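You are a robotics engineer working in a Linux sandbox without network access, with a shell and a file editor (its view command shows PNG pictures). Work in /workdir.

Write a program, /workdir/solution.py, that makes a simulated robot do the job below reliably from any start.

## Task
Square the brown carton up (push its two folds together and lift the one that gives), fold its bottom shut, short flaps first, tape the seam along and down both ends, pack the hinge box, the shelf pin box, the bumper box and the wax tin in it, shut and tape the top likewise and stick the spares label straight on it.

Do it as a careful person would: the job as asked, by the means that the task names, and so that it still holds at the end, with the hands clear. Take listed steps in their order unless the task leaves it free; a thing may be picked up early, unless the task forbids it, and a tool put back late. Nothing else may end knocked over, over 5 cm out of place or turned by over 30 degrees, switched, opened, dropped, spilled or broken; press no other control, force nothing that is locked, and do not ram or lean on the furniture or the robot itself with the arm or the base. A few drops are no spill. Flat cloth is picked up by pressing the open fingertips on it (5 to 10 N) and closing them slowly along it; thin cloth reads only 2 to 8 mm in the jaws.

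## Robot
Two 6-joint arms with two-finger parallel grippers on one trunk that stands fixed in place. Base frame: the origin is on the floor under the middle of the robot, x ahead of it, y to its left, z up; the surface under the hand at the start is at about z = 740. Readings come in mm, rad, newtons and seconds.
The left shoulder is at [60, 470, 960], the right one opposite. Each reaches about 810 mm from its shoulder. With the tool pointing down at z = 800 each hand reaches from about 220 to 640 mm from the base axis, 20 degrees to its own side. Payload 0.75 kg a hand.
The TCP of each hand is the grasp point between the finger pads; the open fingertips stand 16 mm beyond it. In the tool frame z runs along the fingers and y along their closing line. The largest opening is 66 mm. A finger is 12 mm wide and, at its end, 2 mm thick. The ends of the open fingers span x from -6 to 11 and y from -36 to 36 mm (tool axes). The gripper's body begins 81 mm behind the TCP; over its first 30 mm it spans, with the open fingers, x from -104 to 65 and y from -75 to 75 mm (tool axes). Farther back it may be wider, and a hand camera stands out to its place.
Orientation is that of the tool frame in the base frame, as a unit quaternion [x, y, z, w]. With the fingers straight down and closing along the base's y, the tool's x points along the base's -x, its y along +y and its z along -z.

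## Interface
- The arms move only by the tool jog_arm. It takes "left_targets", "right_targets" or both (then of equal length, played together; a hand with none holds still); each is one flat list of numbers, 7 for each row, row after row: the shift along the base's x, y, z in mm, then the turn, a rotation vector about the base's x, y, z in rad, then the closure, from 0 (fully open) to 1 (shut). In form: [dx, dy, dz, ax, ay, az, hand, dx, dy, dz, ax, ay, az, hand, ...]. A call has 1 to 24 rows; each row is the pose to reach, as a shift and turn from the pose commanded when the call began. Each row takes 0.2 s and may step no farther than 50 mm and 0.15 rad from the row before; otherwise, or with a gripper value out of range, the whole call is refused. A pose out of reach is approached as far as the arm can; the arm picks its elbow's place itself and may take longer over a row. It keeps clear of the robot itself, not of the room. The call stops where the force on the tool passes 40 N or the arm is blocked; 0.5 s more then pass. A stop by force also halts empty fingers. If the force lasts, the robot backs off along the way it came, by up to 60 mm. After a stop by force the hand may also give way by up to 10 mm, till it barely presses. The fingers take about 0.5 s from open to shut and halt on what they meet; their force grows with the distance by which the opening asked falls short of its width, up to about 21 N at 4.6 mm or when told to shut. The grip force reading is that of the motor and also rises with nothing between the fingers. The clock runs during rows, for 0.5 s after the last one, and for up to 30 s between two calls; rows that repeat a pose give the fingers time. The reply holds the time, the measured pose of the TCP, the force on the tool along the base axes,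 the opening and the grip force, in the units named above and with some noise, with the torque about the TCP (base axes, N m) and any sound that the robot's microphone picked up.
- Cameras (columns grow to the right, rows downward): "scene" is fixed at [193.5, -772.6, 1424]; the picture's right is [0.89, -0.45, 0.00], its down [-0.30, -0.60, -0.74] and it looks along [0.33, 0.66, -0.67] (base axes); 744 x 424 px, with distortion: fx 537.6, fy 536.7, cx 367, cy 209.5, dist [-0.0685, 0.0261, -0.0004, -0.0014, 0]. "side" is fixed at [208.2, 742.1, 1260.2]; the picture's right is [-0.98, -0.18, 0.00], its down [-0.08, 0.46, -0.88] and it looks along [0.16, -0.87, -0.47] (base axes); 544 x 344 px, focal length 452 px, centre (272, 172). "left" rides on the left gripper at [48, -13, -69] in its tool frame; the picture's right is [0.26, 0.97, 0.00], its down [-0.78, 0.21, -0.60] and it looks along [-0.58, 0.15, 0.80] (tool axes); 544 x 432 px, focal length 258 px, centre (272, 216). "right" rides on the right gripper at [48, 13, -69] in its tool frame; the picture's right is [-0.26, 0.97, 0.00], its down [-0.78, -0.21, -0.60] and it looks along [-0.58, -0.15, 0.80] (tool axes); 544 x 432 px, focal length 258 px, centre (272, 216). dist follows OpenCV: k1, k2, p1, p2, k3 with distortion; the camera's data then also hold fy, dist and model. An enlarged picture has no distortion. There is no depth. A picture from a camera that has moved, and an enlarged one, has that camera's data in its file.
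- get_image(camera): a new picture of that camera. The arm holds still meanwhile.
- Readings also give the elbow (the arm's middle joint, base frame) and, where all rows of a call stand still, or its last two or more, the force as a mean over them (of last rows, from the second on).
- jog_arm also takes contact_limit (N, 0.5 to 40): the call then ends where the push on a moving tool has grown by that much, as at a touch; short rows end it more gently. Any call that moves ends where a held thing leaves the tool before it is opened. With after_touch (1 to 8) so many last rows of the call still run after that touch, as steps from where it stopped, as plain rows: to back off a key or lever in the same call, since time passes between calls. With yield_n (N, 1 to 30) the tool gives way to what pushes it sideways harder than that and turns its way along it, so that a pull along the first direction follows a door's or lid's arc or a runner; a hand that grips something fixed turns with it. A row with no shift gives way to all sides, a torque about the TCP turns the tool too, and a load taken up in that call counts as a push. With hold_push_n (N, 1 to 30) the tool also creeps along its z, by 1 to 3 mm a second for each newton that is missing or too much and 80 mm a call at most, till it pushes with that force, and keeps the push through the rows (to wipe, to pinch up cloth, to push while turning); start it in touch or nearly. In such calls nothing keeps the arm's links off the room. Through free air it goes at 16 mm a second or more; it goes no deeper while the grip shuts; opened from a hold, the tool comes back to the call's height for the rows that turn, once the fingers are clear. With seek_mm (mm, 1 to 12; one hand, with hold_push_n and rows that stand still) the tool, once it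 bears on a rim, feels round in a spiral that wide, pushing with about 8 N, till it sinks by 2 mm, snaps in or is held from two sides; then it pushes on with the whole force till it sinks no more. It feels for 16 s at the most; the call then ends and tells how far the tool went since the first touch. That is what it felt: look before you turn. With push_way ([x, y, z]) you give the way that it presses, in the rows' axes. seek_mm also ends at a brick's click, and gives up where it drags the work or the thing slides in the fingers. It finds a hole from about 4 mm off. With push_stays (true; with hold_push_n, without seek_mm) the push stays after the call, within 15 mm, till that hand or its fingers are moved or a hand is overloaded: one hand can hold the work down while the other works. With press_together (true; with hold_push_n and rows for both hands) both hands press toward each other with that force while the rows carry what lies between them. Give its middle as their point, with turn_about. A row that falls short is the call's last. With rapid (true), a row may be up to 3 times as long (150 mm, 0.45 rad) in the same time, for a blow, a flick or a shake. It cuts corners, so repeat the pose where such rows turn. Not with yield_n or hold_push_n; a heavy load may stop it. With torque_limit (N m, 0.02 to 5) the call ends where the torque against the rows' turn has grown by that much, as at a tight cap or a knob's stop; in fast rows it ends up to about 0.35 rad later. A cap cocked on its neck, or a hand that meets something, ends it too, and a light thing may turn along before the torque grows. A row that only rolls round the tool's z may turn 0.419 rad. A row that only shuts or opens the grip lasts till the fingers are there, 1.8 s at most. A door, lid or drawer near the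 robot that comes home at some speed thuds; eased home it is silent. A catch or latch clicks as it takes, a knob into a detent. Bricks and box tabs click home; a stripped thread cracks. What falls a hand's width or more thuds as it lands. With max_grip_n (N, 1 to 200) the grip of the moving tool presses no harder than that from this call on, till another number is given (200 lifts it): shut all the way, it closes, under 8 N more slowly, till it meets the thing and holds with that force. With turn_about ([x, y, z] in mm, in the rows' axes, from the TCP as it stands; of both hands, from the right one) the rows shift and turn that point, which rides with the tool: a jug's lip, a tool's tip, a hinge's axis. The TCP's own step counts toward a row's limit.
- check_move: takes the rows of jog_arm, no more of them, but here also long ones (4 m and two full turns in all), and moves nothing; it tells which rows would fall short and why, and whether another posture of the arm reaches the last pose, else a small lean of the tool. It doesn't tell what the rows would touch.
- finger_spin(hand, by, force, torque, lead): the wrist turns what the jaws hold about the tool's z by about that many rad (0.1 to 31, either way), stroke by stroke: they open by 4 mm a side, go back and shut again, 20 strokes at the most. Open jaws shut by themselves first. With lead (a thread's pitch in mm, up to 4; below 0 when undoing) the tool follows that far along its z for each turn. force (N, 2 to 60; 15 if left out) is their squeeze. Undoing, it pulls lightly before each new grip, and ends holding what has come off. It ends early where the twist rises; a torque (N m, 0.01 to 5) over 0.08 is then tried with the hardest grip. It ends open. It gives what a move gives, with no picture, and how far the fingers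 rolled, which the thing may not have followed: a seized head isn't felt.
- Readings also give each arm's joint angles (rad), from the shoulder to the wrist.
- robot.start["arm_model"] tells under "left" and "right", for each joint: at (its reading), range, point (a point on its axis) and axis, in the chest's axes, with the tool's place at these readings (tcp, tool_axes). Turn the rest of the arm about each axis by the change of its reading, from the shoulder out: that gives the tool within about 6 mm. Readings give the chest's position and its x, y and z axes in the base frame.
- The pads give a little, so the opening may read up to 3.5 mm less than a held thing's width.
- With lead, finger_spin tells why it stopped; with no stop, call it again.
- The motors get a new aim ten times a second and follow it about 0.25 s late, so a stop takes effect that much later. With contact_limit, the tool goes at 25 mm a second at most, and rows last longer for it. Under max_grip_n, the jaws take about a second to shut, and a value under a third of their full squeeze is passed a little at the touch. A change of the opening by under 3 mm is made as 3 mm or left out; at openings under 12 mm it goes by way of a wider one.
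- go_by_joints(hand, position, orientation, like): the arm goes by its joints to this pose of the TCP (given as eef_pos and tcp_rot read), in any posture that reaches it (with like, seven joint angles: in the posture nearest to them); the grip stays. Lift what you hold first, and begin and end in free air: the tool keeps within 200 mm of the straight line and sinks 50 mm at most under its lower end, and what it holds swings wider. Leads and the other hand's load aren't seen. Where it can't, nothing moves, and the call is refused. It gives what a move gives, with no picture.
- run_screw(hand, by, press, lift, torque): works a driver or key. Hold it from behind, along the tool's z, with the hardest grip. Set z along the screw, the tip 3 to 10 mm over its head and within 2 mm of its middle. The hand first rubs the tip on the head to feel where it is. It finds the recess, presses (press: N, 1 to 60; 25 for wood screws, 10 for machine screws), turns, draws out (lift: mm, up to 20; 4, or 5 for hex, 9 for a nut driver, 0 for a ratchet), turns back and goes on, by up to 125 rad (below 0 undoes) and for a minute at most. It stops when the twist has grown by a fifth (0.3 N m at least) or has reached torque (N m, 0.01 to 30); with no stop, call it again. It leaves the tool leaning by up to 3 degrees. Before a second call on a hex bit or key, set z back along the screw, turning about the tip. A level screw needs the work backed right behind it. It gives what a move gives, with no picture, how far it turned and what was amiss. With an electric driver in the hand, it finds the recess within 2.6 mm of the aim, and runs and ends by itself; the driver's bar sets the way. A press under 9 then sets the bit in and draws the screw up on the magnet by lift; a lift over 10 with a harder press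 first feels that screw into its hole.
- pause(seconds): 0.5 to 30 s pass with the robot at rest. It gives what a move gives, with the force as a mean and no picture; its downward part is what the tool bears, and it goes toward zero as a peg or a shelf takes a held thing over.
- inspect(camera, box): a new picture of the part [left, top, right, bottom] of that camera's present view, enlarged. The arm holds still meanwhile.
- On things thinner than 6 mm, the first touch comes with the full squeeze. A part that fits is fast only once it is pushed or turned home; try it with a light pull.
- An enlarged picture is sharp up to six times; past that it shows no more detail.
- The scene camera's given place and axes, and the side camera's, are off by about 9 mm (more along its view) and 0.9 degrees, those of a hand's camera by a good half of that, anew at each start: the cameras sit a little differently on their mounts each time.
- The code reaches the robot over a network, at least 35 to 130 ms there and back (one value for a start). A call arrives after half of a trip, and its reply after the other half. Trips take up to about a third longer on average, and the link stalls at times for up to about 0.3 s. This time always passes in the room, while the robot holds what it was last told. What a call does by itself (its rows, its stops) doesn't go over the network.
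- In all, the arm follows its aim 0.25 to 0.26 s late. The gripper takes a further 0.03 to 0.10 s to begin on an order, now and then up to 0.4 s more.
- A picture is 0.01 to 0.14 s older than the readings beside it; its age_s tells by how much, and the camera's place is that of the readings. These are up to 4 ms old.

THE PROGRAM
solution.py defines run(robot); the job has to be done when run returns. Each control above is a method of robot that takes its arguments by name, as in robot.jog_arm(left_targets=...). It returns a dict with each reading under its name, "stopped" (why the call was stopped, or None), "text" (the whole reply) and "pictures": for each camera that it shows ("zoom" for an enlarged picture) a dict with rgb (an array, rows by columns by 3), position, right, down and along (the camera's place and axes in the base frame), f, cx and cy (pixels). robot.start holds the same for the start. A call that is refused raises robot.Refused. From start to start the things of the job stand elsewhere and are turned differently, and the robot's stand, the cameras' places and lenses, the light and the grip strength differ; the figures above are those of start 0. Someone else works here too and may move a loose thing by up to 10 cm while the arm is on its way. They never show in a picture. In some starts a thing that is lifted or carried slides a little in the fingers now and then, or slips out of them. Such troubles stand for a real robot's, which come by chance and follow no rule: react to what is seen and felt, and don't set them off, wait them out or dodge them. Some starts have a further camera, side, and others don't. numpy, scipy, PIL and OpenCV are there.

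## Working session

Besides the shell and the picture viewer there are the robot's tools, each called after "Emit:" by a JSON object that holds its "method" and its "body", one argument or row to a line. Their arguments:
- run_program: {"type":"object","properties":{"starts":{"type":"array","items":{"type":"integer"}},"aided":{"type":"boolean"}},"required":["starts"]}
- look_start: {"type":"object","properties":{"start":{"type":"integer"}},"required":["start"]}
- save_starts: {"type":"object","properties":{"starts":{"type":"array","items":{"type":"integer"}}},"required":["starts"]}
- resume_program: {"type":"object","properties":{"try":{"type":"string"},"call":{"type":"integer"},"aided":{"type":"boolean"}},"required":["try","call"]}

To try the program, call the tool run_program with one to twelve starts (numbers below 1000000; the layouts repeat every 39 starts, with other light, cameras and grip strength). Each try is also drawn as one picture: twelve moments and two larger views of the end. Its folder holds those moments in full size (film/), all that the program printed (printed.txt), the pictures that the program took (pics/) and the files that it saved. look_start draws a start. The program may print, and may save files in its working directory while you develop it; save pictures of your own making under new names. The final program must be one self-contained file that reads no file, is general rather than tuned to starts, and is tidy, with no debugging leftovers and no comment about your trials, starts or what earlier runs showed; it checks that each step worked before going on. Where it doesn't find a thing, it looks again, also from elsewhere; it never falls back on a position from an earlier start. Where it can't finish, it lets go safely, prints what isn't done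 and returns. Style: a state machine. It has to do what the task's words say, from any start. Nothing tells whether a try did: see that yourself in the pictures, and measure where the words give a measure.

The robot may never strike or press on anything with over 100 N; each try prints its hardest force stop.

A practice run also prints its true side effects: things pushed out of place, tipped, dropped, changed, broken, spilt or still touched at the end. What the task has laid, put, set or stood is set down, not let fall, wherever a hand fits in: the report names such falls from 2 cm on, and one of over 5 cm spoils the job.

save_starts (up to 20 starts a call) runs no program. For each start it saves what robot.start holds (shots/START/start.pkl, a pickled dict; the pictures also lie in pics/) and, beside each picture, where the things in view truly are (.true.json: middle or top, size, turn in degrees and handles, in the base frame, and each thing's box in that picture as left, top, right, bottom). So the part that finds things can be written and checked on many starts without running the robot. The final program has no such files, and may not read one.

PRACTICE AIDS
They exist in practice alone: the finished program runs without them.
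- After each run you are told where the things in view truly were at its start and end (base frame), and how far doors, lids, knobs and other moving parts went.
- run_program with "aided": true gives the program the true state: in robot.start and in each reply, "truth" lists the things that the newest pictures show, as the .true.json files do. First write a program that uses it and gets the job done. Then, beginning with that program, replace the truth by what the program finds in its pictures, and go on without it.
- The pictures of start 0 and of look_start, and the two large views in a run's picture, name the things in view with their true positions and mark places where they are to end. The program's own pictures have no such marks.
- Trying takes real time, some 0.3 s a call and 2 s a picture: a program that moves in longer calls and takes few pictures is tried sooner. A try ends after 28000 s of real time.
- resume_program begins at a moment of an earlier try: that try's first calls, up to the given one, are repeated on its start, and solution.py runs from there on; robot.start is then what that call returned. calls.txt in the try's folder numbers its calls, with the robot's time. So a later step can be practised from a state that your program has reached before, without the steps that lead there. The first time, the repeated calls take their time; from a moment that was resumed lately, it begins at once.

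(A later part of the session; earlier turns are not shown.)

```bash
cd /workdir && cat src/e_prepare.py; grep -n "shelf\|pack" runs/148_start214/log.txt | head -40; grep -n "pack" runs/148_start214/trace.txt | sed -n 40,110p
```

```text
# ------------------------------------------------------------ getting ready

class Preparing(Worker):
    """The states that find the things and move the goods about."""

    SURVEY = {  # postures that show the table from many sides
        LEFT: ((0.75, 0.19, 1.22, 0.4, 1.49, 0.61), (-0.1, 0.23, 2.28, 1.41, 1.31, -0.13),
               (0.34, 0.32, 1.9, 1.64, 0.67, 1.56), (1.36, -0.31, 2.4, -0.98, 0.89, 0.16),
               (1.35, 0.79, 0.96, -0.97, 0.92, 2.54), (1, 0.91, 0.7, -0.27, 0.77, 1.64),
               (1.32, 0.79, 0.99, -0.76, 1.37, 0.74), (0.8, 0.68, 0.88, -0.1, 1.52, -0.93),
               (1.6, 0.86, 0.84, -1.1, 1.68, -2.26), (0.53, 0.13, 1.25, 0.3, 1.77, 0.52)),
        RIGHT: ((0.34, -0.04, 1.48, 0.4, 1.7, 0.28), (-0.42, 0.42, 1.91, 1.5, 1.22, 1.64),
                (0.16, -0.16, 2.52, 1.86, 0.82, 0.3), (0.66, -0.15, 2.5, 1.8, 0.48, -0.72),
                (0.64, 0.06, 2.13, 0.64, 0.36, -1.66), (1.14, 0.82, 0.76, -0.55, 1.58, 0.76),
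                (1.31, 0.86, 0.92, -1.05, 1.89, -0.25), (1.28, 0.84, 0.9, -1.21, 1.63, -2.04),
                (1.03, 0.83, 0.79, -0.67, 1.3, -2.56), (-0.06, -0.06, 1.47, 0.05, 1.88, -0.06))}

    def __init__(self, robot):
        super().__init__(robot)
        self.flat, self.carton, self.feeder, self.label, self.gun = Flat(), Carton(), Feeder(), Label(), Gun()
        self.goods = [Good("hinge box", "blue", 100, 52, 40), Good("wax tin", "yellow", 54, 54, 34, True),
                      Good("shelf pin box", "red", 70, 45, 30), Good("bumper box", "green", 75, 48, 25)]
        self.things = [self.flat, self.carton, self.feeder, self.gun, *self.goods]
        self.views, self.points, self.table = [], None, None
        self.failures, self.progress, self.reached = Counter(), None, set()
        self.tape = np.zeros(len(Carton.PIECES), bool)
        self.former = None  # the carton as it was before it was turned
        self.packed, self.sealed = [], False
        self.carrying = None  # the hand, the good, the hold, and where the good was taken
        self.lost = None  # a thing that is not where it should be
        self.bench = self.station = None  # where the carton is squared up, and where it stands to be shut

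    def calibrate(self):
        """Look at the table from many postures, and work the errors of the arms out."""
        self.park(*HANDS)
        change = len(self.views) * vec(0.003, -0.002, 0, 0, 0, 0.003)
        for h in HANDS:
            for q in self.SURVEY[h]:
                self.sweep({h: [vec(*q) + change]})
                self.views.append(self.view(h))
            self.sweep({h: [self.PARK]})
        self.points = calibrate(self.views)
        for h, arm in self.arms.items():
            arm.table_tone = table_tone([view for view in self.views if view.arm is arm])
        return self.survey

    def survey(self):
        self.table = Table(self.views)
        overviews = [self.views[i] for i in (0, 9, -10, -1)]
        things = [self.flat, self.feeder, self.gun, *self.goods]
        for thing in things:
            if not (thing.search(overviews, self.table) or thing.search(self.views, self.table)):
                self.find(thing)
        level(self.arms.values(), self.points, [self.flat, self.feeder, *self.goods])
        for view in self.views:
            view.settle()
        self.table = Table(self.views)
        for thing in things:
            thing.refit(overviews)
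        self.views = []
        return self.lay_out

    def find(self, thing):
        """Look for a thing about where it was last, and then all over the table, from one place after another."""
        if thing.place is not None:
            target = thing.pose()[0]
            for h, tilts in itertools.product(HANDS if target[1] > -100 else HANDS[::-1], ((15, 25, 35), (40, 50))):
                azimuth = heading(self.arms[h].shoulder - target)
                self.make_way(h)
                with suppress(Failure):
                    views = self.look(target, 340, {h: [(azimuth + a, tilt) for tilt in tilts for a in (0, 35, -35)]})
                    if thing.search(views, self.table, near=280):
                        return
        for i in (0, 9, 5, 6):
            views = []
            for h in HANDS:
                self.make_way(h)
                with suppress(Failure):
                    self.travel({h: vec(*self.SURVEY[h][i])}, 0)
                    views.append(self.view(h))
            if views and any(thing.search(part, self.table) for part in (views, views[:1], views[1:])):
                return
        raise Failure(f"the {thing.name} is not to be found")

    def see_rest(self, thing):
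        """Look at a thing from two sides: how it stands, if that is on a narrow side."""
        target = thing.spot()
        hand = LEFT if target[1] > -100 else RIGHT
        azimuth, distance, views = heading(self.arms[hand].shoulder - target), 400 if thing is self.gun else 300, []
        self.make_way(hand)
        for turns in ((60, 40, 20), (-60, -40, -20)):
            with suppress(Failure):
                views += self.look(target, distance, {hand: [(azimuth + a, tilt) for a in turns for tilt in (40, 28)]})
        rest = Fallen.seen(thing, views)
        if rest and rest.tipped:
            return rest
        if thing is self.gun:
            thing.search(views, self.table, near=280)
        return None

    def topple(self):
        """Push a thing over that stands on a narrow side. The fingertips follow the arc about its far edge."""
        rest, boxes = self.rest, self.obstacles(self.lost, self.rest)
        foot, axes = rest.pose()

        def swung(side, angle, points):
            edge = foot + side * rest.half * axes[:, 1]
            return edge + (points - edge) @ turn(-side * np.radians(angle) * axes[:, 0]).T

        def room(side):
            fallen = swung(side, 90, np.vstack([box.points(20) for box in rest.boxes()]))
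            return min(distances(fallen, boxes).min(), self.table.inside(fallen).min() + 20, 5)

        def strays(side):
            """The gun is to fall toward its home, where the table is known to be free, and rather on its plate."""
            if self.lost is not self.gun or self.gun.home is None:
                return 0
            return np.linalg.norm((swung(side, 90, foot + rest.height * EZ) - self.gun.shape(*self.gun.home)[1].mean(0))[:2]) - 20 * side

        def way(option):
            side, azimuth, tilt, hand = option
            back = -side * axes[:, 1]
            touch = foot + (rest.half + 4) * back + (rest.height + 0.7 * min(rest.height, 54)) * EZ
            points = [touch + 18 * back + 90 * EZ, touch + 18 * back, *(swung(side, a, touch) for a in (0, 15, 30, 45, 55))]
            return {hand: [tip_at(p, lean(rz(azimuth) @ back, tilt), 3.5) for p in (*points, points[-1] + 60 * EZ)]}

        sides = sorted(sorted((1, -1), key=strays)[::-1 if self.failures["topple"] == 2 else 1], key=room, reverse=True)
        options = itertools.product([side for side in sides if room(side) > min(room(sides[0]), 0) - 15],
                                    (0, 35, -35, 70, -70), (28, 15, 40), HANDS)
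        option, postures = self.choose(options, way, boxes, 1)
        side, *_, hand = option
        _, start, *arc, up = way(option)[hand]
        self.make_way(hand)
        self.travel(postures, 1)
        self.place({hand: start}, step=20)
        self.move({hand: arc}, 6)
        self.move({hand: [up]})
        self.lost.place = vec(*swung(side, 90, foot + rest.height * EZ)[:2], rest.place[2])
        return self.seek

    def confirm(self, thing, view, within=20):
        """Bring a thing's place up to date from a close view; False if it has moved."""
        before = thing.place
        if not (thing.refit([view]) or thing.search([view], self.table, near=130)):
            self.lost = thing
            raise Failure(f"the {thing.name} is not where it was")
        if thing in self.goods and self.flat.place is not None:
            on_flat = distances(thing.boxes()[0].points(20), self.flat.boxes()).min() < -2
            thing.foot = TABLE + 11 * on_flat
            thing.refit([view])
        return np.linalg.norm((thing.place - before)[:2]) < within and abs(wrap(thing.place[2] - before[2], 180)) < within

    def reach(self, hand, thing, way):
        """Lower the open hand round a thing, after a last look that it is still there. way() gives the poses."""
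        self.place({hand: way()[1]}, 1.5)
        high = way()[0]
        if not self.confirm(thing, self.view(hand), 9):
            self.move({hand: [high]})
            raise Failure(f"the {thing.name} has been moved")
        _, above, grasp = way()[:3]
        self.place({hand: above}, 1.5, 1)
        self.move({hand: [blend(above, grasp, 0.3)]}, 15)
        self.feel(hand, grasp, 15)
        if apart(self.pose(hand), grasp)[0] > 9:
            raise Failure(f"the fingers do not get round the {thing.name}")
        if apart(self.pose(hand), grasp)[0] > 2.5:
            self.move({hand: [grasp]})

    # Moving the goods

    def holds(self, good):
        """Poses of the hand in a good's frame, the upright ones first."""
        for pitch, roll in ((0, 0), (17, 0), (-17, 0), (30, 0), (-27, 0), (43, 0), (17, 12), (17, -12), (35, 12), (35, -12)):
            for yaw in range(0, 360, 30 if good.is_round else 180):
                R = rz(yaw) @ rx(roll) @ lean(-EX, pitch)
                lowest = (finger_points(good.size[1]) @ R.T)[:, 2].min()
                yield max(good.size[2] - 12, 5 - lowest) * EZ, R

    def approach(self, good, hold, place=None):
        grasp = held(good.pose(place), hold)
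        return [shifted(grasp, 130 * unit(EZ - grasp[1][:, 2])), shifted(grasp, 44 * EZ), grasp]

    def take(self, hand, good, hold):
        """Grip a good that the hand hovers over."""
        arm = self.arms[hand]
        arm.grip = 0
        self.reach(hand, good, lambda: self.approach(good, hold))
        self.grip({hand: 1}, max_grip_n=16)
        if not self.has(hand, good):
            self.lost = good
            raise Failure(f"the {good.name} is not in the grip")
        arm.load, arm.carried = 1.2 * EZ, (good.bulk[0].points(25) - hold[0]) @ hold[1]
        self.carrying, good.place, good.foot = (hand, good, hold, good.place), None, TABLE

    def has(self, hand, good):
        return -5 < self.opening(hand) - good.size[1] < 5

    def carry(self, way, step, **options):
        """Move the hand that holds a good, and make sure that it still does."""
        hand, good, *_ = self.carrying
        self.move({hand: way}, step, **options)
        if not self.has(hand, good):
            raise Failure(f"the {good.name} has slipped out of the grip")

    def let_go(self, place, way):
        """Open the hand on its good, which stands at a place, and draw it back along a way."""
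        hand, good, *_ = self.carrying
        self.arms[hand].unload()
        self.carrying, good.place = None, vec(*place)
        self.move({hand: [self.arms[hand].aim]}, free=False)
        self.grip({hand: closure(good.size[1] + 10)}, max_grip_n=200)
        self.move({hand: way}, step=25)

    def carriage(self, good, hold, place, height):
        """The way from where a good is to a place on the table."""
        start, end = held(good.pose(), hold), held(good.pose(place), hold)
        return [start, shifted(start, height * EZ), shifted(end, height * EZ), end]

    def plan_transfer(self, hand, good, places):
        """A hold, a place and a carrying height that bring a good to the first of these places that works."""
        boxes = self.obstacles(good, self.flat)
        best = 0, None
        for hold in self.holds(good):
            mark, Q = self.rate(hand, self.approach(good, hold), boxes, 0)
            if mark <= best[0]:
                continue
            for place in places:
                path = np.linspace(good.bulk[0].moved(*good.pose()).points(25), good.boxes(place)[0].points(25), 12)
                height = next(z for z in (12, 28, 52, 88) if z == 88 or distances(path + z * EZ, self.obstacles(good)).min() > 8)
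                way = [*self.carriage(good, hold, place, height), *self.approach(good, hold, place)[1::-1]]
                both = min(mark, self.rate(hand, way, boxes, closure(good.size[1] + 12), Q[-1])[0])
                if both > best[0]:
                    best = both, (hold, place, height, Q[0])
                if both > min(0.8, mark - 0.1):
                    break
            if best[0] > 0.7:
                break
        return best[1]

    def transfer(self, hand, good, places):
        """Move a good to one of these places; False if this hand cannot."""
        for _ in range(3):
            plan = self.plan_transfer(hand, good, places)
            if not plan:
                return False
            hold, place, height, q = plan
            self.make_way(hand)
            self.travel({hand: q}, 0)
            if self.confirm(good, self.view(hand)):
                break
        else:
            raise Failure(f"the {good.name} does not stay in its place")
        self.take(hand, good, hold)
        self.carry([shifted(self.arms[hand].aim, height * EZ), shifted(held(good.pose(place), hold), height * EZ)], 25)
        self.set_down(place)
        return True

    def set_down(self, place):
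        hand, good, hold, _ = self.carrying
        *away, down = self.approach(good, hold, place)
        self.place({hand: shifted(down, 7 * EZ)}, 2.5, 1, step=15)
        self.carry([shifted(down, -EZ)], 4, free=False)
        self.let_go(place, away[::-1])
        self.confirm(good, self.view(hand))

    def put_back(self):
        """Take the good that is being carried back to where it was."""
        hand, good, hold, origin = self.carrying
        self.withdraw(hand)
        self.make_way(hand)
        self.travel(self.choose([0], lambda _: {hand: self.approach(good, hold, origin)})[1])
        self.carry(self.approach(good, hold, origin)[1:2], 25)
        self.set_down(origin)
        return self.assess

    def make_way(self, hand):
        """Get the other hand out of the way."""
        self.park(LEFT if hand == RIGHT else RIGHT)

    def free_places(self, good, xs, ys, yaws, room=(), without=()):
        """Places on the table where a good fits with room for the fingers, the nearest first."""
        boxes, found = [*self.obstacles(good, *without), *room], []
        reach = good.bulk[0].points(25)
        for place in corners(xs, ys, yaws):
            p, R = good.pose(place)
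            if (self.table.inside(p + 0.8 * reach @ R.T).min() > 0 and distances(p + reach @ R.T, boxes).min() > 10
                    and distances(p + corners((-15, 15), (-good.size[1] / 2, good.size[1] / 2), (20,)) @ R.T, boxes).min() > 24):
                found.append(place)
        return sorted(found, key=lambda place: np.linalg.norm((place - good.place)[:2])
                      + 0.3 * abs(wrap(place[2] - good.place[2], 360)))

    def make_room(self, good, places, keep_off):
< truncated lines 295-300 >
....transfer(LEFT, other, self.spare_places(other, room + keep_off)):
                    return True
        return False

    def nudge(self, good):
        """Slide a good under the fingertips to where the fingers get round it."""
        boxes, steps = self.obstacles(good), vec(-140, -110, -85, *range(-60, 61, 15), 85, 110)
        outline = good.boxes()[0].points(15)
        room = min(distances(outline, boxes).min() - 1, 5)

        def helps(place):
            move = (place - good.place) * (1, 1, 0)
            return (np.linalg.norm(move) > 19 and distances(np.linspace(outline, outline + move, 8), boxes).min() > room
                    and any(self.rate(LEFT, self.approach(good, hold, place), boxes, 0)[0] > 0.8 for hold in list(self.holds(good))[:4]))

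        def way(option):
            place, tilt, hand, roll, aside = option
            centre, axes = good.pose()
            back, inner = rz(aside) @ unit((self.arms[hand].shoulder - centre) * (1, 1, 0)), good.size / 2 - 18
            spot = axes @ np.clip(0.7 * tilt * back @ axes, -inner, inner) * (1, 1, 0) + good.size[2] * EZ
            touch, there = (tip_at(p + spot, lean(back, tilt) @ rz(roll), 3.5 + 6 * np.cos(np.radians(roll)) * (tilt > 0))
                            for p in (centre, good.pose(place)[0]))
            return {hand: [shifted(touch, -110 * touch[1][:, 2]), touch, there, shifted(there, 60 * EZ)]}

        places = filter(helps, self.free_places(good, good.place[0] + steps, good.place[1] + steps, [good.place[2]]))
        options = itertools.product(itertools.islice(places, 2), (0, 14, 22, 30, 36), HANDS, (0, 180), (0, 15, -15, 30, -30, 60, -60))
        option, postures = self.choose(options, way, boxes, 1)
        place, _, hand, *_ = option
        self.make_way(hand)
        self.travel(postures, 0)
        if self.confirm(good, self.view(hand), 9):
            _, touch, there, _ = way(option)[hand]
            self.grip({hand: 1})
            self.place({hand: shifted(touch, 8 * EZ)})
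            self.slide(hand, touch, there, 6)
            self.withdraw(hand)
            self.grip({hand: 0})
            good.place = place
            self.confirm(good, self.view(hand))
        return self.assess

    def slide(self, hand, touch, there, force):
        """Press the fingertips on a thing, take it along over the table, and lift them off."""
        self.move({hand: [touch]}, 8, {hand: [ZERO, -force * EZ]})
        self.move({hand: [there]}, 10, {hand: force * (unit(there[0] - touch[0]) / 2 - EZ)})
        self.lift_off({hand: [40 * EZ]})

    def spare_places(self, good, keep_off):
        yaws = [good.place[2]] if good.is_round else range(0, 360, 30)
        return self.free_places(good, np.arange(220, 560, 15), np.arange(35, 440, 15), yaws, keep_off)[:40]

    def unpacked(self):
        return [good for good in self.goods if good not in self.packed]
4:   flat [468, -269, -16] err [-0.3  0.2] -1 | label [606, 124, -17] err [-0.5  3.8] -0 | tape [545, -605, 25] err [-2.2 -1.4] 1 | hinge [478, 44, 104] err [ 4.5 -1.4] -0 | wax [362, 217, 0] err [3.2 2.9] 0 | shelf [361, 87, 36] err [2.2 1.4] 1 | bumper [463, 225, 102] err [3.1 1.2] -1 front 269.0
7:  #49 confirm True shelf [361, 87, 35] err [1.6 1.1] -0
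8:  #53 confirm True shelf [361, 87, 35] err [1.6 0.8] 0
9:  #65 confirm True shelf [340, 139, 30] err [2.  0.4] 0
105:== #335 t=674 cpu 72 pack
110:== #351 t=705 cpu 75 pack
113:  packed hinge [391, -155, 2] err [1.2 2.3] 0 [390.0, -157.0, 764.0] 0
116:== #378 t=756 cpu 77 pack
121:== #397 t=788 cpu 82 pack
124:  packed wax [428, -153, 2] err [3.3 2.1] 0 [425.0, -155.0, 801.0] 0
127:== #423 t=837 cpu 85 pack
128:  #426 confirm True shelf [339, 139, 30] err [1.1 0.4] 0
129:  #430 confirm True shelf [340, 139, 30] err [2.3 0.4] 0
131:pack: the fingers do not get round the shelf pin box
135:== #442 t=870 cpu 86 pack
136:  #445 confirm True shelf [339, 139, 30] err [0.8 0.4] 0
137:  #449 confirm True shelf [340, 140, 30] err [2. 1.] 0
139:pack: the fingers do not get round the shelf pin box
143:== #461 t=902 cpu 88 pack
144:  #464 confirm True shelf [339, 140, 30] err [1.1 0.7] 0
145:  #468 confirm True shelf [340, 140, 29] err [2.3 0.7] -1
148:pack: the fingers do not get round the shelf pin box
152:== #481 t=935 cpu 90 pack
153:  #484 confirm True shelf [339, 139, 30] err [1.1 0.4] 0
154:  #488 confirm True shelf [340, 140, 30] err [2.3 0.7] 0
156:pack: the fingers do not get round the shelf pin box
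160:== #499 t=965 cpu 91 pack
161:  #502 confirm True shelf [339, 140, 30] err [0.8 0.7] 0
162:  #506 confirm True shelf [341, 140, 30] err [2.6 0.7] -0
163:  packed shelf [356, -154, -175] err [2.  1.6] 2 [354.0, -156.0, 799.0] 0
166:== #525 t=1017 cpu 93 pack
171:== #542 t=1046 cpu 96 pack
174:  packed bumper [354, -156, 4] err [1.3 2.2] 2 [353.0, -158.0, 826.0] 0
253:The carton is packed, taped and labelled; the label is 0 degrees off the seam.
332:#418 pack r[426,-154,968] e[0,-1,-4] F[0,0,-5] o64 c[374, -158, 792] y2.6 bBf=90 btf=-48 ftf=-47 lBf=90 lw=92 rBf=90 wax t[425,-155,801] y-108 t0
333:#419 pack r[403,-194,1032] e[0,0,4] F[-8,-5,-4] o64 c[374, -158, 792] y2.6 bBf=90 btf=-48 fBf=90 ftf=-47 lBf=90 lw=92 wax t[425,-155,801] y-108 t0
335:#424 pack l[390,477,1115] e[1,2,0] F[7,0,2] o64 c[374, -158, 792] y2.6 bBf=90 btf=-48 fBf=90 ftf=-47 lBf=90 lw=92 wax t[425,-155,801] y-108 t0
336:#425 pack r[306,125,892] e[-5,3,3] F[0,2,2] o64 c[374, -158, 792] y2.6 bBf=90 btf=-48 fBf=90 ftf=-47 rBf=90 wax t[425,-155,801] y-108 t0
337:#427 pack r[343,138,808] e[4,-1,0] F[-5,-13,1] o64 c[374, -158, 792] y2.6 bBf=90 btf=-48 fBf=90 ftf=-47 rBf=90 shelf[338,139,755] y30 t0
338:#428 pack r[340,138,804] e[1,-2,-3] F[3,9,-1] o64 c[374, -158, 792] y2.6 bBf=90 btf=-48 fBf=90 ftf=-47 rBf=90 shelf[338,139,755] y30 t0
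339:#429 pack r[338,140,805] e[-1,0,-3] F[4,13,-4] o64 c[374, -158, 792] y2.6 bBf=90 btf=-48 fBf=90 ftf=-47 rBf=90 shelf[338,139,755] y30 t0
340:#431 pack r[338,139,805] e[-2,-1,-3] F[0,2,-6] o64 c[374, -158, 792] y2.6 bBf=90 btf=-48 fBf=90 ftf=-47 rBf=90 shelf[338,139,755] y30 t0
341:#432 pack r[341,138,808] e[1,-1,0] F[0,0,-3] o64 c[374, -158, 792] y2.6 bBf=90 btf=-48 fBf=90 ftf=-47 rBf=90 shelf[338,139,755] y30 t0
342:#433 pack r[341,141,803] e[1,2,8] F[-3,-8,1] o64 c[374, -158, 792] y2.6 bBf=90 btf=-48 fBf=90 ftf=-47 rBf=90 shelf[338,139,755] y30 t0
343:#434 pack r[341,140,766] e[1,1,2] F[4,8,-2] o64 c[374, -158, 792] y2.6 bBf=90 btf=-48 fBf=90 ftf=-47 rBf=90 shelf[338,139,755] y30 t0
344:#435 pack r[343,142,772] e[2,3,8] F[2,6,-4] o64 c[374, -158, 792] y2.6 bBf=90 btf=-48 fBf=90 ftf=-47 rBf=90 shelf[338,139,755] y30 t0
350:#443 pack l[391,476,1114] e[2,2,-1] F[7,-1,3] o64 c[374, -158, 792] y2.6 bBf=90 btf=-48 fBf=90 ftf=-47 lBf=90 lw=92 shelf[338,139,755] y30 t0
351:#444 pack r[308,125,893] e[-3,3,3] F[-1,0,2] o64 c[374, -158, 792] y2.6 bBf=90 btf=-48 fBf=90 ftf=-47 rBf=90 shelf[338,139,755] y30 t0
352:#446 pack r[341,138,807] e[3,-1,-1] F[-4,-10,2] o64 c[374, -158, 792] y2.6 bBf=90 btf=-48 fBf=90 ftf=-47 rBf=90 shelf[338,139,755] y30 t0
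353:#447 pack r[339,137,800] e[1,-2,-8] F[6,16,-3] o64 c[374, -158, 792] y2.6 bBf=90 btf=-48 fBf=90 ftf=-47 rBf=90 shelf[338,139,755] y30 t0
354:#448 pack r[339,139,810] e[0,0,2] F[0,-2,-3] o64 c[374, -158, 792] y2.6 bBf=90 btf=-48 fBf=90 ftf=-47 rBf=90 shelf[338,139,755] y30 t0
355:#450 pack r[340,143,812] e[0,3,4] F[0,2,1] o64 c[374, -158, 792] y2.6 bBf=90 btf=-48 fBf=90 ftf=-47 rBf=90 shelf[338,139,755] y30 t0
356:#451 pack r[339,138,808] e[-1,-2,0] F[-5,-14,2] o64 c[374, -158, 792] y2.6 bBf=90 btf=-48 fBf=90 ftf=-47 rBf=90 shelf[338,139,755] y30 t0
357:#452 pack r[340,141,796] e[0,1,1] F[-5,-14,2] o64 c[374, -158, 792] y2.6 bBf=90 btf=-48 fBf=90 ftf=-47 rBf=90 shelf[338,139,755] y30 t0
358:#453 pack r[340,139,772] e[0,-1,8] F[4,11,-3] o64 c[374, -158, 792] y2.6 bBf=90 btf=-48 fBf=90 ftf=-47 rBf=90 shelf[338,139,755] y30 t0
359:#454 pack r[345,144,780] e[5,4,16] F[-2,-7,-1] o64 c[374, -158, 792] y2.6 bBf=90 btf=-48 fBf=90 ftf=-47 rBf=90 shelf[338,139,755] y30 t0
365:#462 pack l[390,476,1115] e[1,2,-1] F[7,-1,4] o64 c[374, -158, 792] y2.6 bBf=90 btf=-48 fBf=90 ftf=-47 lBf=90 lw=92 shelf[338,139,755] y30 t0
366:#463 pack r[309,124,891] e[-2,1,1] F[1,2,2] o64 c[374, -158, 792] y2.6 bBf=90 btf=-48 fBf=90 ftf=-47 rBf=90 shelf[338,139,755] y30 t0
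367:#465 pack r[341,139,809] e[2,-1,1] F[-5,-13,1] o64 c[374, -158, 792] y2.6 bBf=90 btf=-48 fBf=90 ftf=-47 rBf=90 shelf[338,139,755] y30 t0
368:#466 pack r[341,139,807] e[2,-1,-1] F[1,2,1] o64 c[374, -158, 792] y2.6 bBf=90 btf=-48 fBf=90 ftf=-47 rBf=90 shelf[338,139,755] y30 t0
369:#467 pack r[339,138,806] e[0,-1,-2] F[0,0,-1] o64 c[374, -158, 792] y2.6 bBf=90 btf=-48 fBf=90 ftf=-47 rBf=90 shelf[338,139,755] y30 t0
370:#469 pack r[341,140,810] e[0,1,2] F[-3,-14,2] o64 c[374, -158, 792] y2.6 bBf=90 btf=-48 fBf=90 ftf=-47 rBf=90 shelf[338,139,755] y30 t0
371:#470 pack r[340,141,809] e[0,1,1] F[1,2,2] o64 c[374, -158, 792] y2.6 bBf=90 btf=-48 fBf=90 ftf=-47 rBf=90 shelf[338,139,755] y30 t0
372:#471 pack r[339,140,794] e[-1,0,0] F[2,2,3] o64 c[374, -158, 792] y2.6 bBf=90 btf=-48 fBf=90 ftf=-47 rBf=90 shelf[338,139,755] y30 t0
373:#472 pack r[339,138,782] e[-1,-2,18] F[1,2,-2] o64 c[374, -158, 792] y2.6 bBf=90 btf=-48 fBf=90 ftf=-47 rBf=90 shelf[338,139,755] y30 t0
374:#473 pack r[344,149,793] e[4,9,29] F[4,12,-2] o64 c[374, -158, 792] y2.6 bBf=90 btf=-48 fBf=90 ftf=-47 rBf=90 shelf[338,139,755] y30 t0
375:#474 pack r[342,143,778] e[2,3,14] F[2,9,-3] o64 c[374, -158, 792] y2.6 bBf=90 btf=-48 fBf=90 ftf=-47 rBf=90 shelf[338,139,755] y30 t0
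381:#482 pack l[391,475,1116] e[2,0,1] F[5,0,3] o64 c[374, -158, 792] y2.6 bBf=90 btf=-48 fBf=90 ftf=-47 lBf=90 lw=92 shelf[338,139,755] y30 t0
382:#483 pack r[307,125,893] e[-4,1,3] F[1,1,2] o64 c[374, -158, 792] y2.6 bBf=90 btf=-48 fBf=90 ftf=-47 rBf=90 shelf[338,139,755] y30 t0
383:#485 pack r[342,139,808] e[3,0,0] F[-5,-11,1] o64 c[374, -158, 792] y2.6 bBf=90 btf=-48 fBf=90 ftf=-47 rBf=90 shelf[338,139,755] y30 t0
384:#486 pack r[341,138,803] e[2,-2,-5] F[3,7,-2] o64 c[374, -158, 792] y2.6 bBf=90 btf=-48 fBf=90 ftf=-47 rBf=90 shelf[338,139,755] y30 t0
385:#487 pack r[337,138,805] e[-2,-1,-3] F[-1,-3,-4] o64 c[374, -158, 792] y2.6 bBf=90 btf=-48 fBf=90 ftf=-47 rBf=90 shelf[338,139,755] y30 t0
386:#489 pack r[339,140,808] e[-1,1,0] F[-1,-1,-3] o64 c[374, -158, 792] y2.6 bBf=90 btf=-48 fBf=90 ftf=-47 rBf=90 shelf[338,139,755] y30 t0
387:#490 pack r[341,143,803] e[1,3,9] F[-1,1,2] o64 c[374, -158, 792] y2.6 bBf=90 btf=-48 fBf=90 ftf=-47 rBf=90 shelf[338,139,755] y30 t0
388:#491 pack r[341,138,791] e[1,-1,27] F[3,10,-1] o64 c[374, -158, 792] y2.6 bBf=90 btf=-48 fBf=90 ftf=-47 rBf=90 shelf[338,139,755] y30 t0
389:#492 pack r[344,148,794] e[4,8,30] F[-2,-7,3] o64 c[374, -158, 792] y2.6 bBf=90 btf=-48 fBf=90 ftf=-47 rBf=90 shelf[338,139,755] y30 t0
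395:#500 pack l[391,478,1116] e[2,3,0] F[6,0,4] o64 c[374, -158, 792] y2.6 bBf=90 btf=-48 fBf=90 ftf=-47 lBf=90 lw=92 shelf[338,139,755] y30 t0
396:#501 pack r[306,126,892] e[-5,3,3] F[1,3,2] o64 c[374, -158, 792] y2.6 bBf=90 btf=-48 fBf=90 ftf=-47 rBf=90 shelf[338,139,755] y30 t0
397:#503 pack r[343,137,807] e[4,-3,-1] F[-5,-10,2] o64 c[374, -158, 792] y2.6 bBf=90 btf=-48 fBf=90 ftf=-47 rBf=90 shelf[338,139,755] y30 t0
398:#504 pack r[340,140,809] e[1,1,2] F[-3,-14,1] o64 c[374, -158, 792] y2.6 bBf=90 btf=-48 fBf=90 ftf=-47 rBf=90 shelf[338,139,755] y30 t0
399:#505 pack r[339,139,806] e[0,0,-2] F[4,8,0] o64 c[374, -158, 792] y2.6 bBf=90 btf=-48 fBf=90 ftf=-47 rBf=90 shelf[338,139,755] y30 t0
400:#507 pack r[342,139,809] e[1,-1,1] F[-6,-14,2] o64 c[374, -158, 792] y2.6 bBf=90 btf=-48 fBf=90 ftf=-47 rBf=90 shelf[338,139,755] y30 t0
401:#508 pack r[339,140,803] e[-2,0,-5] F[3,7,0] o64 c[374, -158, 792] y2.6 bBf=90 btf=-48 fBf=90 ftf=-47 rBf=90 shelf[338,139,755] y30 t0
402:#509 pack r[342,141,800] e[1,2,6] F[-4,-14,3] o64 c[374, -158, 792] y2.6 bBf=90 btf=-48 fBf=90 ftf=-47 rBf=90 shelf[338,139,755] y30 t0
403:#510 pack r[340,140,764] e[0,0,0] F[-3,-9,2] o64 c[374, -158, 792] y2.6 bBf=90 btf=-48 fBf=90 ftf=-47 rBf=90 shelf[338,139,755] y30 t0
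404:#511 pack r[341,141,765] F[-4,-13,3] o44 c[374, -158, 792] y2.6 bBf=90 btf=-48 fBf=90 ftf=-47 rBf=90 shelf[337,139,755] y30 t1
405:#512 pack r[350,-74,972] e[-4,83,1] F[-6,-5,-3] o44 c[374, -158, 792] y2.6 bBf=90 btf=-48 fBf=90 ftf=-47 rBf=90 shelf[348,-75,961] y139 t7
406:#513 pack r[354,-160,967] e[1,-3,-5] F[5,4,-1] o44 c[374, -158, 792] y2.6 bBf=90 btf=-48 fBf=90 ftf=-47 lw=92 shelf[354,-161,956] y-177 t1
407:#514 pack r[352,-156,972] e[-1,1,1] F[-6,-6,-3] o44 c[374, -158, 792] y2.6 bBf=90 btf=-48 fBf=90 ftf=-47 lw=92 shelf[352,-157,961] y-177 t1
408:#515 pack r[355,-157,818] e[2,0,1] F[0,1,2] o44 c[374, -158, 792] y2.6 bBf=90 fBf=90 ftf=-47 lBf=90 lw=92 rBf=90 shelf[356,-157,808] y-177 t1
409:#516 pack r[354,-157,815] e[0,0,0] F[2,0,2] o44 c[374, -158, 792] y2.6 bBf=90 fBf=90 ftf=-47 lBf=90 lw=92 rBf=90 shelf[354,-158,804] y-177 t1
410:#517 pack r[354,-156,810] e[0,1,4] F[0,-2,5] o44 c[374, -158, 792] y2.6 bBf=90 fBf=90 ftf=-47 lBf=90 lw=92 rBf=90 shelf[354,-156,799] y-177 t1
411:#518 pack r[353,-155,810] e[0,2,4] F[-6,-4,6] o44 c[374, -158, 792] y2.6 bBf=90 fBf=90 ftf=-47 lBf=90 lw=92 rBf=90 shelf[354,-156,799] y-177 t1
412:#519 pack r[353,-156,811] F[-1,0,0] o55 c[374, -158, 792] y2.6 bBf=90 fBf=90 ftf=-47 lBf=90 lw=92 rBf=90 shelf[354,-156,799] y-177 t0
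413:#520 pack r[352,-157,969] e[-1,-1,-2] F[0,0,-3] o55 c[374, -158, 792] y2.6 bBf=90 btf=-48 fBf=90 ftf=-47 lw=92 shelf[354,-156,799] y-177 t0
414:#521 pack r[332,-196,1030] e[1,1,1] F[6,5,2] o66 c[374, -158, 792] y2.6 btf=-48 fBf=90 ftf=-47 lBf=90 lw=92 shelf[354,-156,799] y-177 t0
430:#543 pack l[390,474,1118] e[1,0,2] F[7,0,4] o58 c[374, -158, 792] y2.6 btf=-48 ftf=-47 lBf=90 lw=92 bumpe[312,51,752] y-179 t0
431:#544 pack r[290,55,895] e[-4,3,3] F[0,2,2] o66 c[374, -158, 792] y2.6 bBf=90 btf=-48 fBf=90 ftf=-47 lBf=90 rBf=90 bumpe[312,51,752] y-179 t0
432:#546 pack r[316,51,807] e[3,-1,-1] F[0,2,3] o66 c[374, -158, 792] y2.6 bBf=90 btf=-48 fBf=90 ftf=-47 lBf=90 rBf=90 bumpe[312,51,752] y-179 t0
433:#547 pack r[315,50,804] e[2,-2,-3] F[1,1,0] o66 c[374, -158, 792] y2.6 bBf=90 btf=-48 fBf=90 ftf=-47 lBf=90 rBf=90 bumpe[312,51,752] y-179 t0
434:#548 pack r[313,51,806] e[-1,-2,-2] F[0,-3,-3] o66 c[374, -158, 792] y2.6 bBf=90 btf=-48 fBf=90 ftf=-47 lBf=90 rBf=90 bumpe[312,51,752] y-179 t0
435:#550 pack r[312,54,808] e[-1,2,1] F[1,1,-1] o66 c[374, -158, 792] y2.6 bBf=90 btf=-48 fBf=90 ftf=-47 lBf=90 rBf=90 bumpe[312,51,752] y-179 t0
436:#551 pack r[314,52,806] e[1,0,-1] F[3,6,-3] o66 c[374, -158, 792] y2.6 bBf=90 btf=-48 fBf=90 ftf=-47 lBf=90 rBf=90 bumpe[312,51,752] y-179 t0
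437:#552 pack r[312,54,799] e[-2,2,5] F[0,1,2] o66 c[374, -158, 792] y2.6 bBf=90 btf=-48 fBf=90 ftf=-47 lBf=90 rBf=90 bumpe[312,51,752] y-179 t0
438:#553 pack r[316,50,763] e[3,-2,0] F[-1,-2,2] o66 c[374, -158, 792] y2.6 bBf=90 btf=-48 fBf=90 ftf=-47 lBf=90 rBf=90 bumpe[312,51,752] y-179 t0
```

```bash
cd /workdir && sed -n 125,162p runs/148_start214/log.txt; awk 'NR>=425 && NR<=440' runs/148_start214/calls.txt | cut -c1-260; grep -h OOR runs/148_*/log.txt | cut -c1-200
```

```text
== #420 t=834 cpu 84 assess
  #423 seen [ 375.5 -156.5    2.5] sh 90 [0. 0.] [-44. -44.] 0 | true c[374, -158, 792] y2.6 btf=-48 ftf=-47 lBf=90 lw=92 rBf=90
== #423 t=837 cpu 85 pack
  #426 confirm True shelf [339, 139, 30] err [1.1 0.4] 0
  #430 confirm True shelf [340, 139, 30] err [2.3 0.4] 0
  #434 STOP stopped in row 4 (right hand): the force on the tool changed by as much as was asked; the commanded pose now lies on the row's lin
pack: the fingers do not get round the shelf pin box
== #435 t=857 cpu 86 recover
== #439 t=867 cpu 86 assess
  #442 seen [ 376.  -156.5    2.5] sh 90 [0. 0.] [-44. -44.] 0 | true c[374, -158, 792] y2.6 btf=-48 ftf=-47 lBf=90 lw=92 rBf=90
== #442 t=870 cpu 86 pack
  #445 confirm True shelf [339, 139, 30] err [0.8 0.4] 0
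  #449 confirm True shelf [340, 140, 30] err [2. 1.] 0
  #453 STOP stopped in row 3 (right hand): the force on the tool changed by as much as was asked; the commanded pose now lies on the row's lin
pack: the fingers do not get round the shelf pin box
== #454 t=889 cpu 87 recover
== #458 t=898 cpu 87 assess
  #461 seen [ 376.5 -156.5    2.2] sh 90 [0. 0.] [-43. -43.] 0 | true c[374, -158, 792] y2.6 btf=-48 ftf=-47 lBf=90 lw=92 rBf=90
== #461 t=902 cpu 88 pack
  #464 confirm True shelf [339, 140, 30] err [1.1 0.7] 0
  #468 confirm True shelf [340, 140, 29] err [2.3 0.7] -1
  #472 STOP stopped in row 2 (right hand): the force on the tool changed by as much as was asked; the commanded pose now lies on the row's lin
  #473 STOP stopped in row 3 (right hand): the force on the tool changed by as much as was asked; the commanded pose now lies on the row's lin
pack: the fingers do not get round the shelf pin box
== #474 t=922 cpu 89 recover
== #478 t=932 cpu 89 assess
  #481 seen [ 376.  -156.5    2.2] sh 90 [0. 0.] [-42. -42.] 0 | true c[374, -158, 792] y2.6 btf=-48 ftf=-47 lBf=90 lw=92 rBf=90
== #481 t=935 cpu 90 pack
  #484 confirm True shelf [339, 139, 30] err [1.1 0.4] 0
  #488 confirm True shelf [340, 140, 30] err [2.3 0.7] 0
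  #491 STOP stopped in row 1 (right hand): the force on the tool changed by as much as was asked; the commanded pose now lies on the row's lin
pack: the fingers do not get round the shelf pin box
== #492 t=953 cpu 91 recover
== #496 t=962 cpu 91 assess
  #499 seen [ 376.5 -156.     2.2] sh 90 [0. 0.] [-43. -43.] 0 | true c[374, -158, 792] y2.6 btf=-48 ftf=-47 lBf=90 lw=92 rBf=90
== #499 t=965 cpu 91 pack
  #502 confirm True shelf [339, 140, 30] err [0.8 0.7] 0
  #506 confirm True shelf [341, 140, 30] err [2.6 0.7] -0
425 846.2 s jog_arm
426 846.3 s get_image
427 847.9 s jog_arm
428 848.9 s jog_arm
429 849.8 s jog_arm
430 849.9 s get_image
431 851.1 s jog_arm
432 852.2 s jog_arm
433 853.2 s jog_arm
434 855.6 s jog_arm
435 857.3 s jog_arm
436 858.3 s jog_arm
437 860.5 s jog_arm
438 865.9 s jog_arm
439 866.7 s jog_arm
440 869.9 s jog_arm
  #314 OOR left  : row 1 (row 1: the arm can't take that pose from this posture; short by 46.0 mm and 0.227 rad)
  #154 OOR left  : row 1 (row 1: the arm can't take that pose from this posture; short by 46.0 mm and 0.227 rad)
  #90 OOR left  : row 1 (row 1: the arm would meet the other arm; short by 37.0 mm and 0.122 rad)
  #92 OOR left  : row 2 (row 2: the arm can't take that pose from this posture; short by 6.0 mm and 0.035 rad)
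  #327 OOR left  : row 1 (row 1: the arm can't take that pose from this posture; short by 46.0 mm and 0.227 rad)
  #110 OOR left  : row 1 (row 1: the arm can't take that pose from this posture; short by 46.0 mm and 0.227 rad)
  #111 OOR left  : row 1 (row 1: the arm can't take that pose from this posture; short by 4.0 mm and 0.122 rad)
  #113 OOR left  : row 1 (row 1: the arm can't take that pose from this posture; short by 44.0 mm and 0.227 rad)
  #114 OOR left  : row 1 (row 1: the arm can't take that pose from this posture; short by 8.0 mm and 0.122 rad)
  #128 OOR left  : row 1 (row 1: the arm can't take that pose from this posture; short by 43.0 mm and 0.209 rad)
  #632 OOR left  : row 1 (row 1: the arm would meet the robot's body; short by 4.0 mm and 0.0 rad)
  #292 OOR left  : row 1 (row 1: the arm can't take that pose from this posture; short by 46.0 mm and 0.227 rad)
```

```bash
cd /workdir && grep -rh "commanded pose" runs/*/printed.txt runs/*/log.txt 2>/dev/null | awk '{print length($0) " " $0}' | sort -rn | cut -c1-600 | head -5; grep -c "STOP" runs/148_*/log.txt; grep -h -B1 -A1 "STOP" runs/148_*/log.txt | cut -c1-170 | head -60
```

```text
173 fold_short: stopped in row 20 (right hand): the force on the tool passed its limit at 40 N (the readings are from after the stop); the commanded pose is now the measured one
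168 square: stopped in row 13 (left hand): the force on the tool passed its limit at 40 N (the readings are from after the stop); the commanded pose is now the measured one
168 square: stopped in row 10 (left hand): the force on the tool passed its limit at 40 N (the readings are from after the stop); the commanded pose is now the measured one
167 square: stopped in row 5 (left hand): the force on the tool passed its limit at 40 N (the readings are from after the stop); the commanded pose is now the measured one
167 square: stopped in row 3 (left hand): the force on the tool passed its limit at 43 N (the readings are from after the stop); the commanded pose is now the measured one
runs/148_start214/log.txt:5
runs/148_start236/log.txt:0
runs/148_start237/log.txt:0
runs/148_start238/log.txt:0
runs/148_start239/log.txt:0
runs/148_start240/log.txt:0
runs/148_start242/log.txt:0
runs/148_start243/log.txt:0
runs/148_start244/log.txt:0
runs/148_start245/log.txt:1
runs/148_start246/log.txt:0
runs/148_start247/log.txt:1
  #430 confirm True shelf [340, 139, 30] err [2.3 0.4] 0
  #434 STOP stopped in row 4 (right hand): the force on the tool changed by as much as was asked; the commanded pose now lies on the row's lin
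pack: the fingers do not get round the shelf pin box
--
  #449 confirm True shelf [340, 140, 30] err [2. 1.] 0
  #453 STOP stopped in row 3 (right hand): the force on the tool changed by as much as was asked; the commanded pose now lies on the row's lin
pack: the fingers do not get round the shelf pin box
--
  #468 confirm True shelf [340, 140, 29] err [2.3 0.7] -1
  #472 STOP stopped in row 2 (right hand): the force on the tool changed by as much as was asked; the commanded pose now lies on the row's lin
  #473 STOP stopped in row 3 (right hand): the force on the tool changed by as much as was asked; the commanded pose now lies on the row's lin
pack: the fingers do not get round the shelf pin box
--
  #488 confirm True shelf [340, 140, 30] err [2.3 0.7] 0
  #491 STOP stopped in row 1 (right hand): the force on the tool changed by as much as was asked; the commanded pose now lies on the row's lin
pack: the fingers do not get round the shelf pin box
--
  #155 confirm True tape [490, -416, 3] err [-4.1 -6.1] 0
  #162 STOP stopped in row 5 (right hand): the held thing left the tool; the commanded pose is now the measured one
fetch_gun: stopped in row 5 (right hand): the held thing left the tool; the commanded pose is now the measured one
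--
  #600 confirm True tape [475, -424, 16] err [ 1.4 -0.1] 0
  #605 STOP stopped in row 5 (right hand): the held thing left the tool; the commanded pose is now the measured one
fetch_gun: stopped in row 5 (right hand): the held thing left the tool; the commanded pose is now the measured one
```

```bash
cd /workdir && grep -l OOR runs/148_*/log.txt; grep -B3 -A3 "OOR" runs/148_start242/log.txt | cut -c1-200; grep -E "^#(10[7-9]|11[0-7]|12[6-9]|13[01]) " runs/148_start242/trace.txt | cut -c1-150; for f in $(grep -l OOR runs/148_*/log.txt); do echo $f; grep -B2 OOR $f | grep "==" ; done
```

```text
runs/148_start214/log.txt
runs/148_start237/log.txt
runs/148_start238/log.txt
runs/148_start239/log.txt
runs/148_start242/log.txt
runs/148_start245/log.txt
runs/148_start247/log.txt
  #97 confirm True bumper [505, 215, 90] err [-4.  2.] 0
== #97 t=187 cpu 52 clear
== #97 t=187 cpu 53 drag
  #110 OOR left  : row 1 (row 1: the arm can't take that pose from this posture; short by 46.0 mm and 0.227 rad)
  #111 OOR left  : row 1 (row 1: the arm can't take that pose from this posture; short by 4.0 mm and 0.122 rad)
  #113 OOR left  : row 1 (row 1: the arm can't take that pose from this posture; short by 44.0 mm and 0.227 rad)
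  #114 OOR left  : row 1 (row 1: the arm can't take that pose from this posture; short by 8.0 mm and 0.122 rad)
  #128 OOR left  : row 1 (row 1: the arm can't take that pose from this posture; short by 43.0 mm and 0.209 rad)
== #139 t=244 cpu 55 crack
== #152 t=271 cpu 55 assess
  #155 seen [ 466.2 -262.9   -9.6] sh 16 [0. 0.] [0. 0.] 0 | true c[468, -266, 765] y-10.3 lw=14
#107 drag r[478,-180,768] e[-4,7,1] F[8,3,3] o66 c[470, -255, 747] y-18.4 lw=2 bumpe[509,213,752] y-90 t0
#108 drag r[478,-177,809] e[0,3,0] F[6,3,-3] o66 c[470, -255, 747] y-18.4 lw=2 bumpe[509,213,752] y-90 t0
#109 drag l[438,-160,1181] e[-1,0,-1] F[5,-7,-4] o66 c[470, -255, 747] y-18.4 lw=2 bumpe[509,213,752] y-90 t0
#110 drag l[468,-140,1186] e[-40,-25,1] F[3,-6,-6] o66 c[470, -255, 747] y-18.4 lw=2 bumpe[509,213,752] y-90 t0
#111 drag l[470,-139,1184] e[121,-54,135] F[4,-6,-6] o66 r[489,-210,834] e[45,217,-178] F[7,3,-2] o66 c[470, -255, 747] y-18.4 lw=2 bumpe[509,213,752]
#112 drag l[434,-154,1199] e[0,1,2] F[-2,2,-1] o66 c[470, -255, 747] y-18.4 lw=2 bumpe[509,213,752] y-90 t0
#113 drag l[467,-138,1183] e[-33,-25,13] F[2,-7,-6] o66 c[470, -255, 747] y-18.4 lw=2 bumpe[509,213,752] y-90 t0
#114 drag l[468,-137,1183] e[120,-53,133] F[2,-5,-4] o66 r[491,-241,861] e[47,187,-150] F[7,3,-2] o66 c[470, -255, 747] y-18.4 lw=2 bumpe[509,213,752]
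#115 drag l[434,-150,1205] e[-2,1,0] F[3,-8,-2] o66 c[470, -255, 747] y-18.4 lw=2 bumpe[509,213,752] y-90 t0
#116 drag l[491,-116,1170] e[-1,0,15] F[-4,10,1] o66 c[470, -255, 747] y-18.4 lw=2 bumpe[509,213,752] y-90 t0
#117 drag l[351,-88,1038] e[2,-4,-11] F[-1,3,-1] o66 r[441,-427,1015] e[-3,0,4] F[6,0,1] o66 c[470, -255, 747] y-18.4 bumpe[509,213,752] y-90 t0
#126 drag r[481,-325,807] e[0,0,-2] F[0,1,-4] o66 c[488, -265, 747] y-10.8 lw=2 bumpe[509,213,752] y-90 t0
#127 drag l[512,-96,1101] e[3,3,-9] F[5,-8,-2] o66 c[488, -265, 747] y-10.8 lw=2 bumpe[509,213,752] y-90 t0
#128 drag l[480,-116,1096] e[37,25,6] F[4,-5,-6] o66 c[488, -265, 747] y-10.8 lw=2 bumpe[509,213,752] y-90 t0
#129 drag l[447,-71,996] e[-3,0,6] F[0,0,1] o66 r[455,-430,1013] e[0,1,2] F[1,0,-2] o66 c[488, -265, 747] y-10.8 lw=2 bumpe[509,213,752] y-90 t0
runs/148_start214/log.txt
== #312 t=619 cpu 70 stand
runs/148_start237/log.txt
== #148 t=263 cpu 56 recover
runs/148_start238/log.txt
== #81 t=164 cpu 43 clear
== #81 t=164 cpu 43 drag
runs/148_start239/log.txt
== #325 t=664 cpu 64 stand
runs/148_start242/log.txt
== #97 t=187 cpu 52 clear
== #97 t=187 cpu 53 drag
runs/148_start245/log.txt
== #629 t=1236 cpu 97 spin
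runs/148_start247/log.txt
== #290 t=576 cpu 56 stand
```

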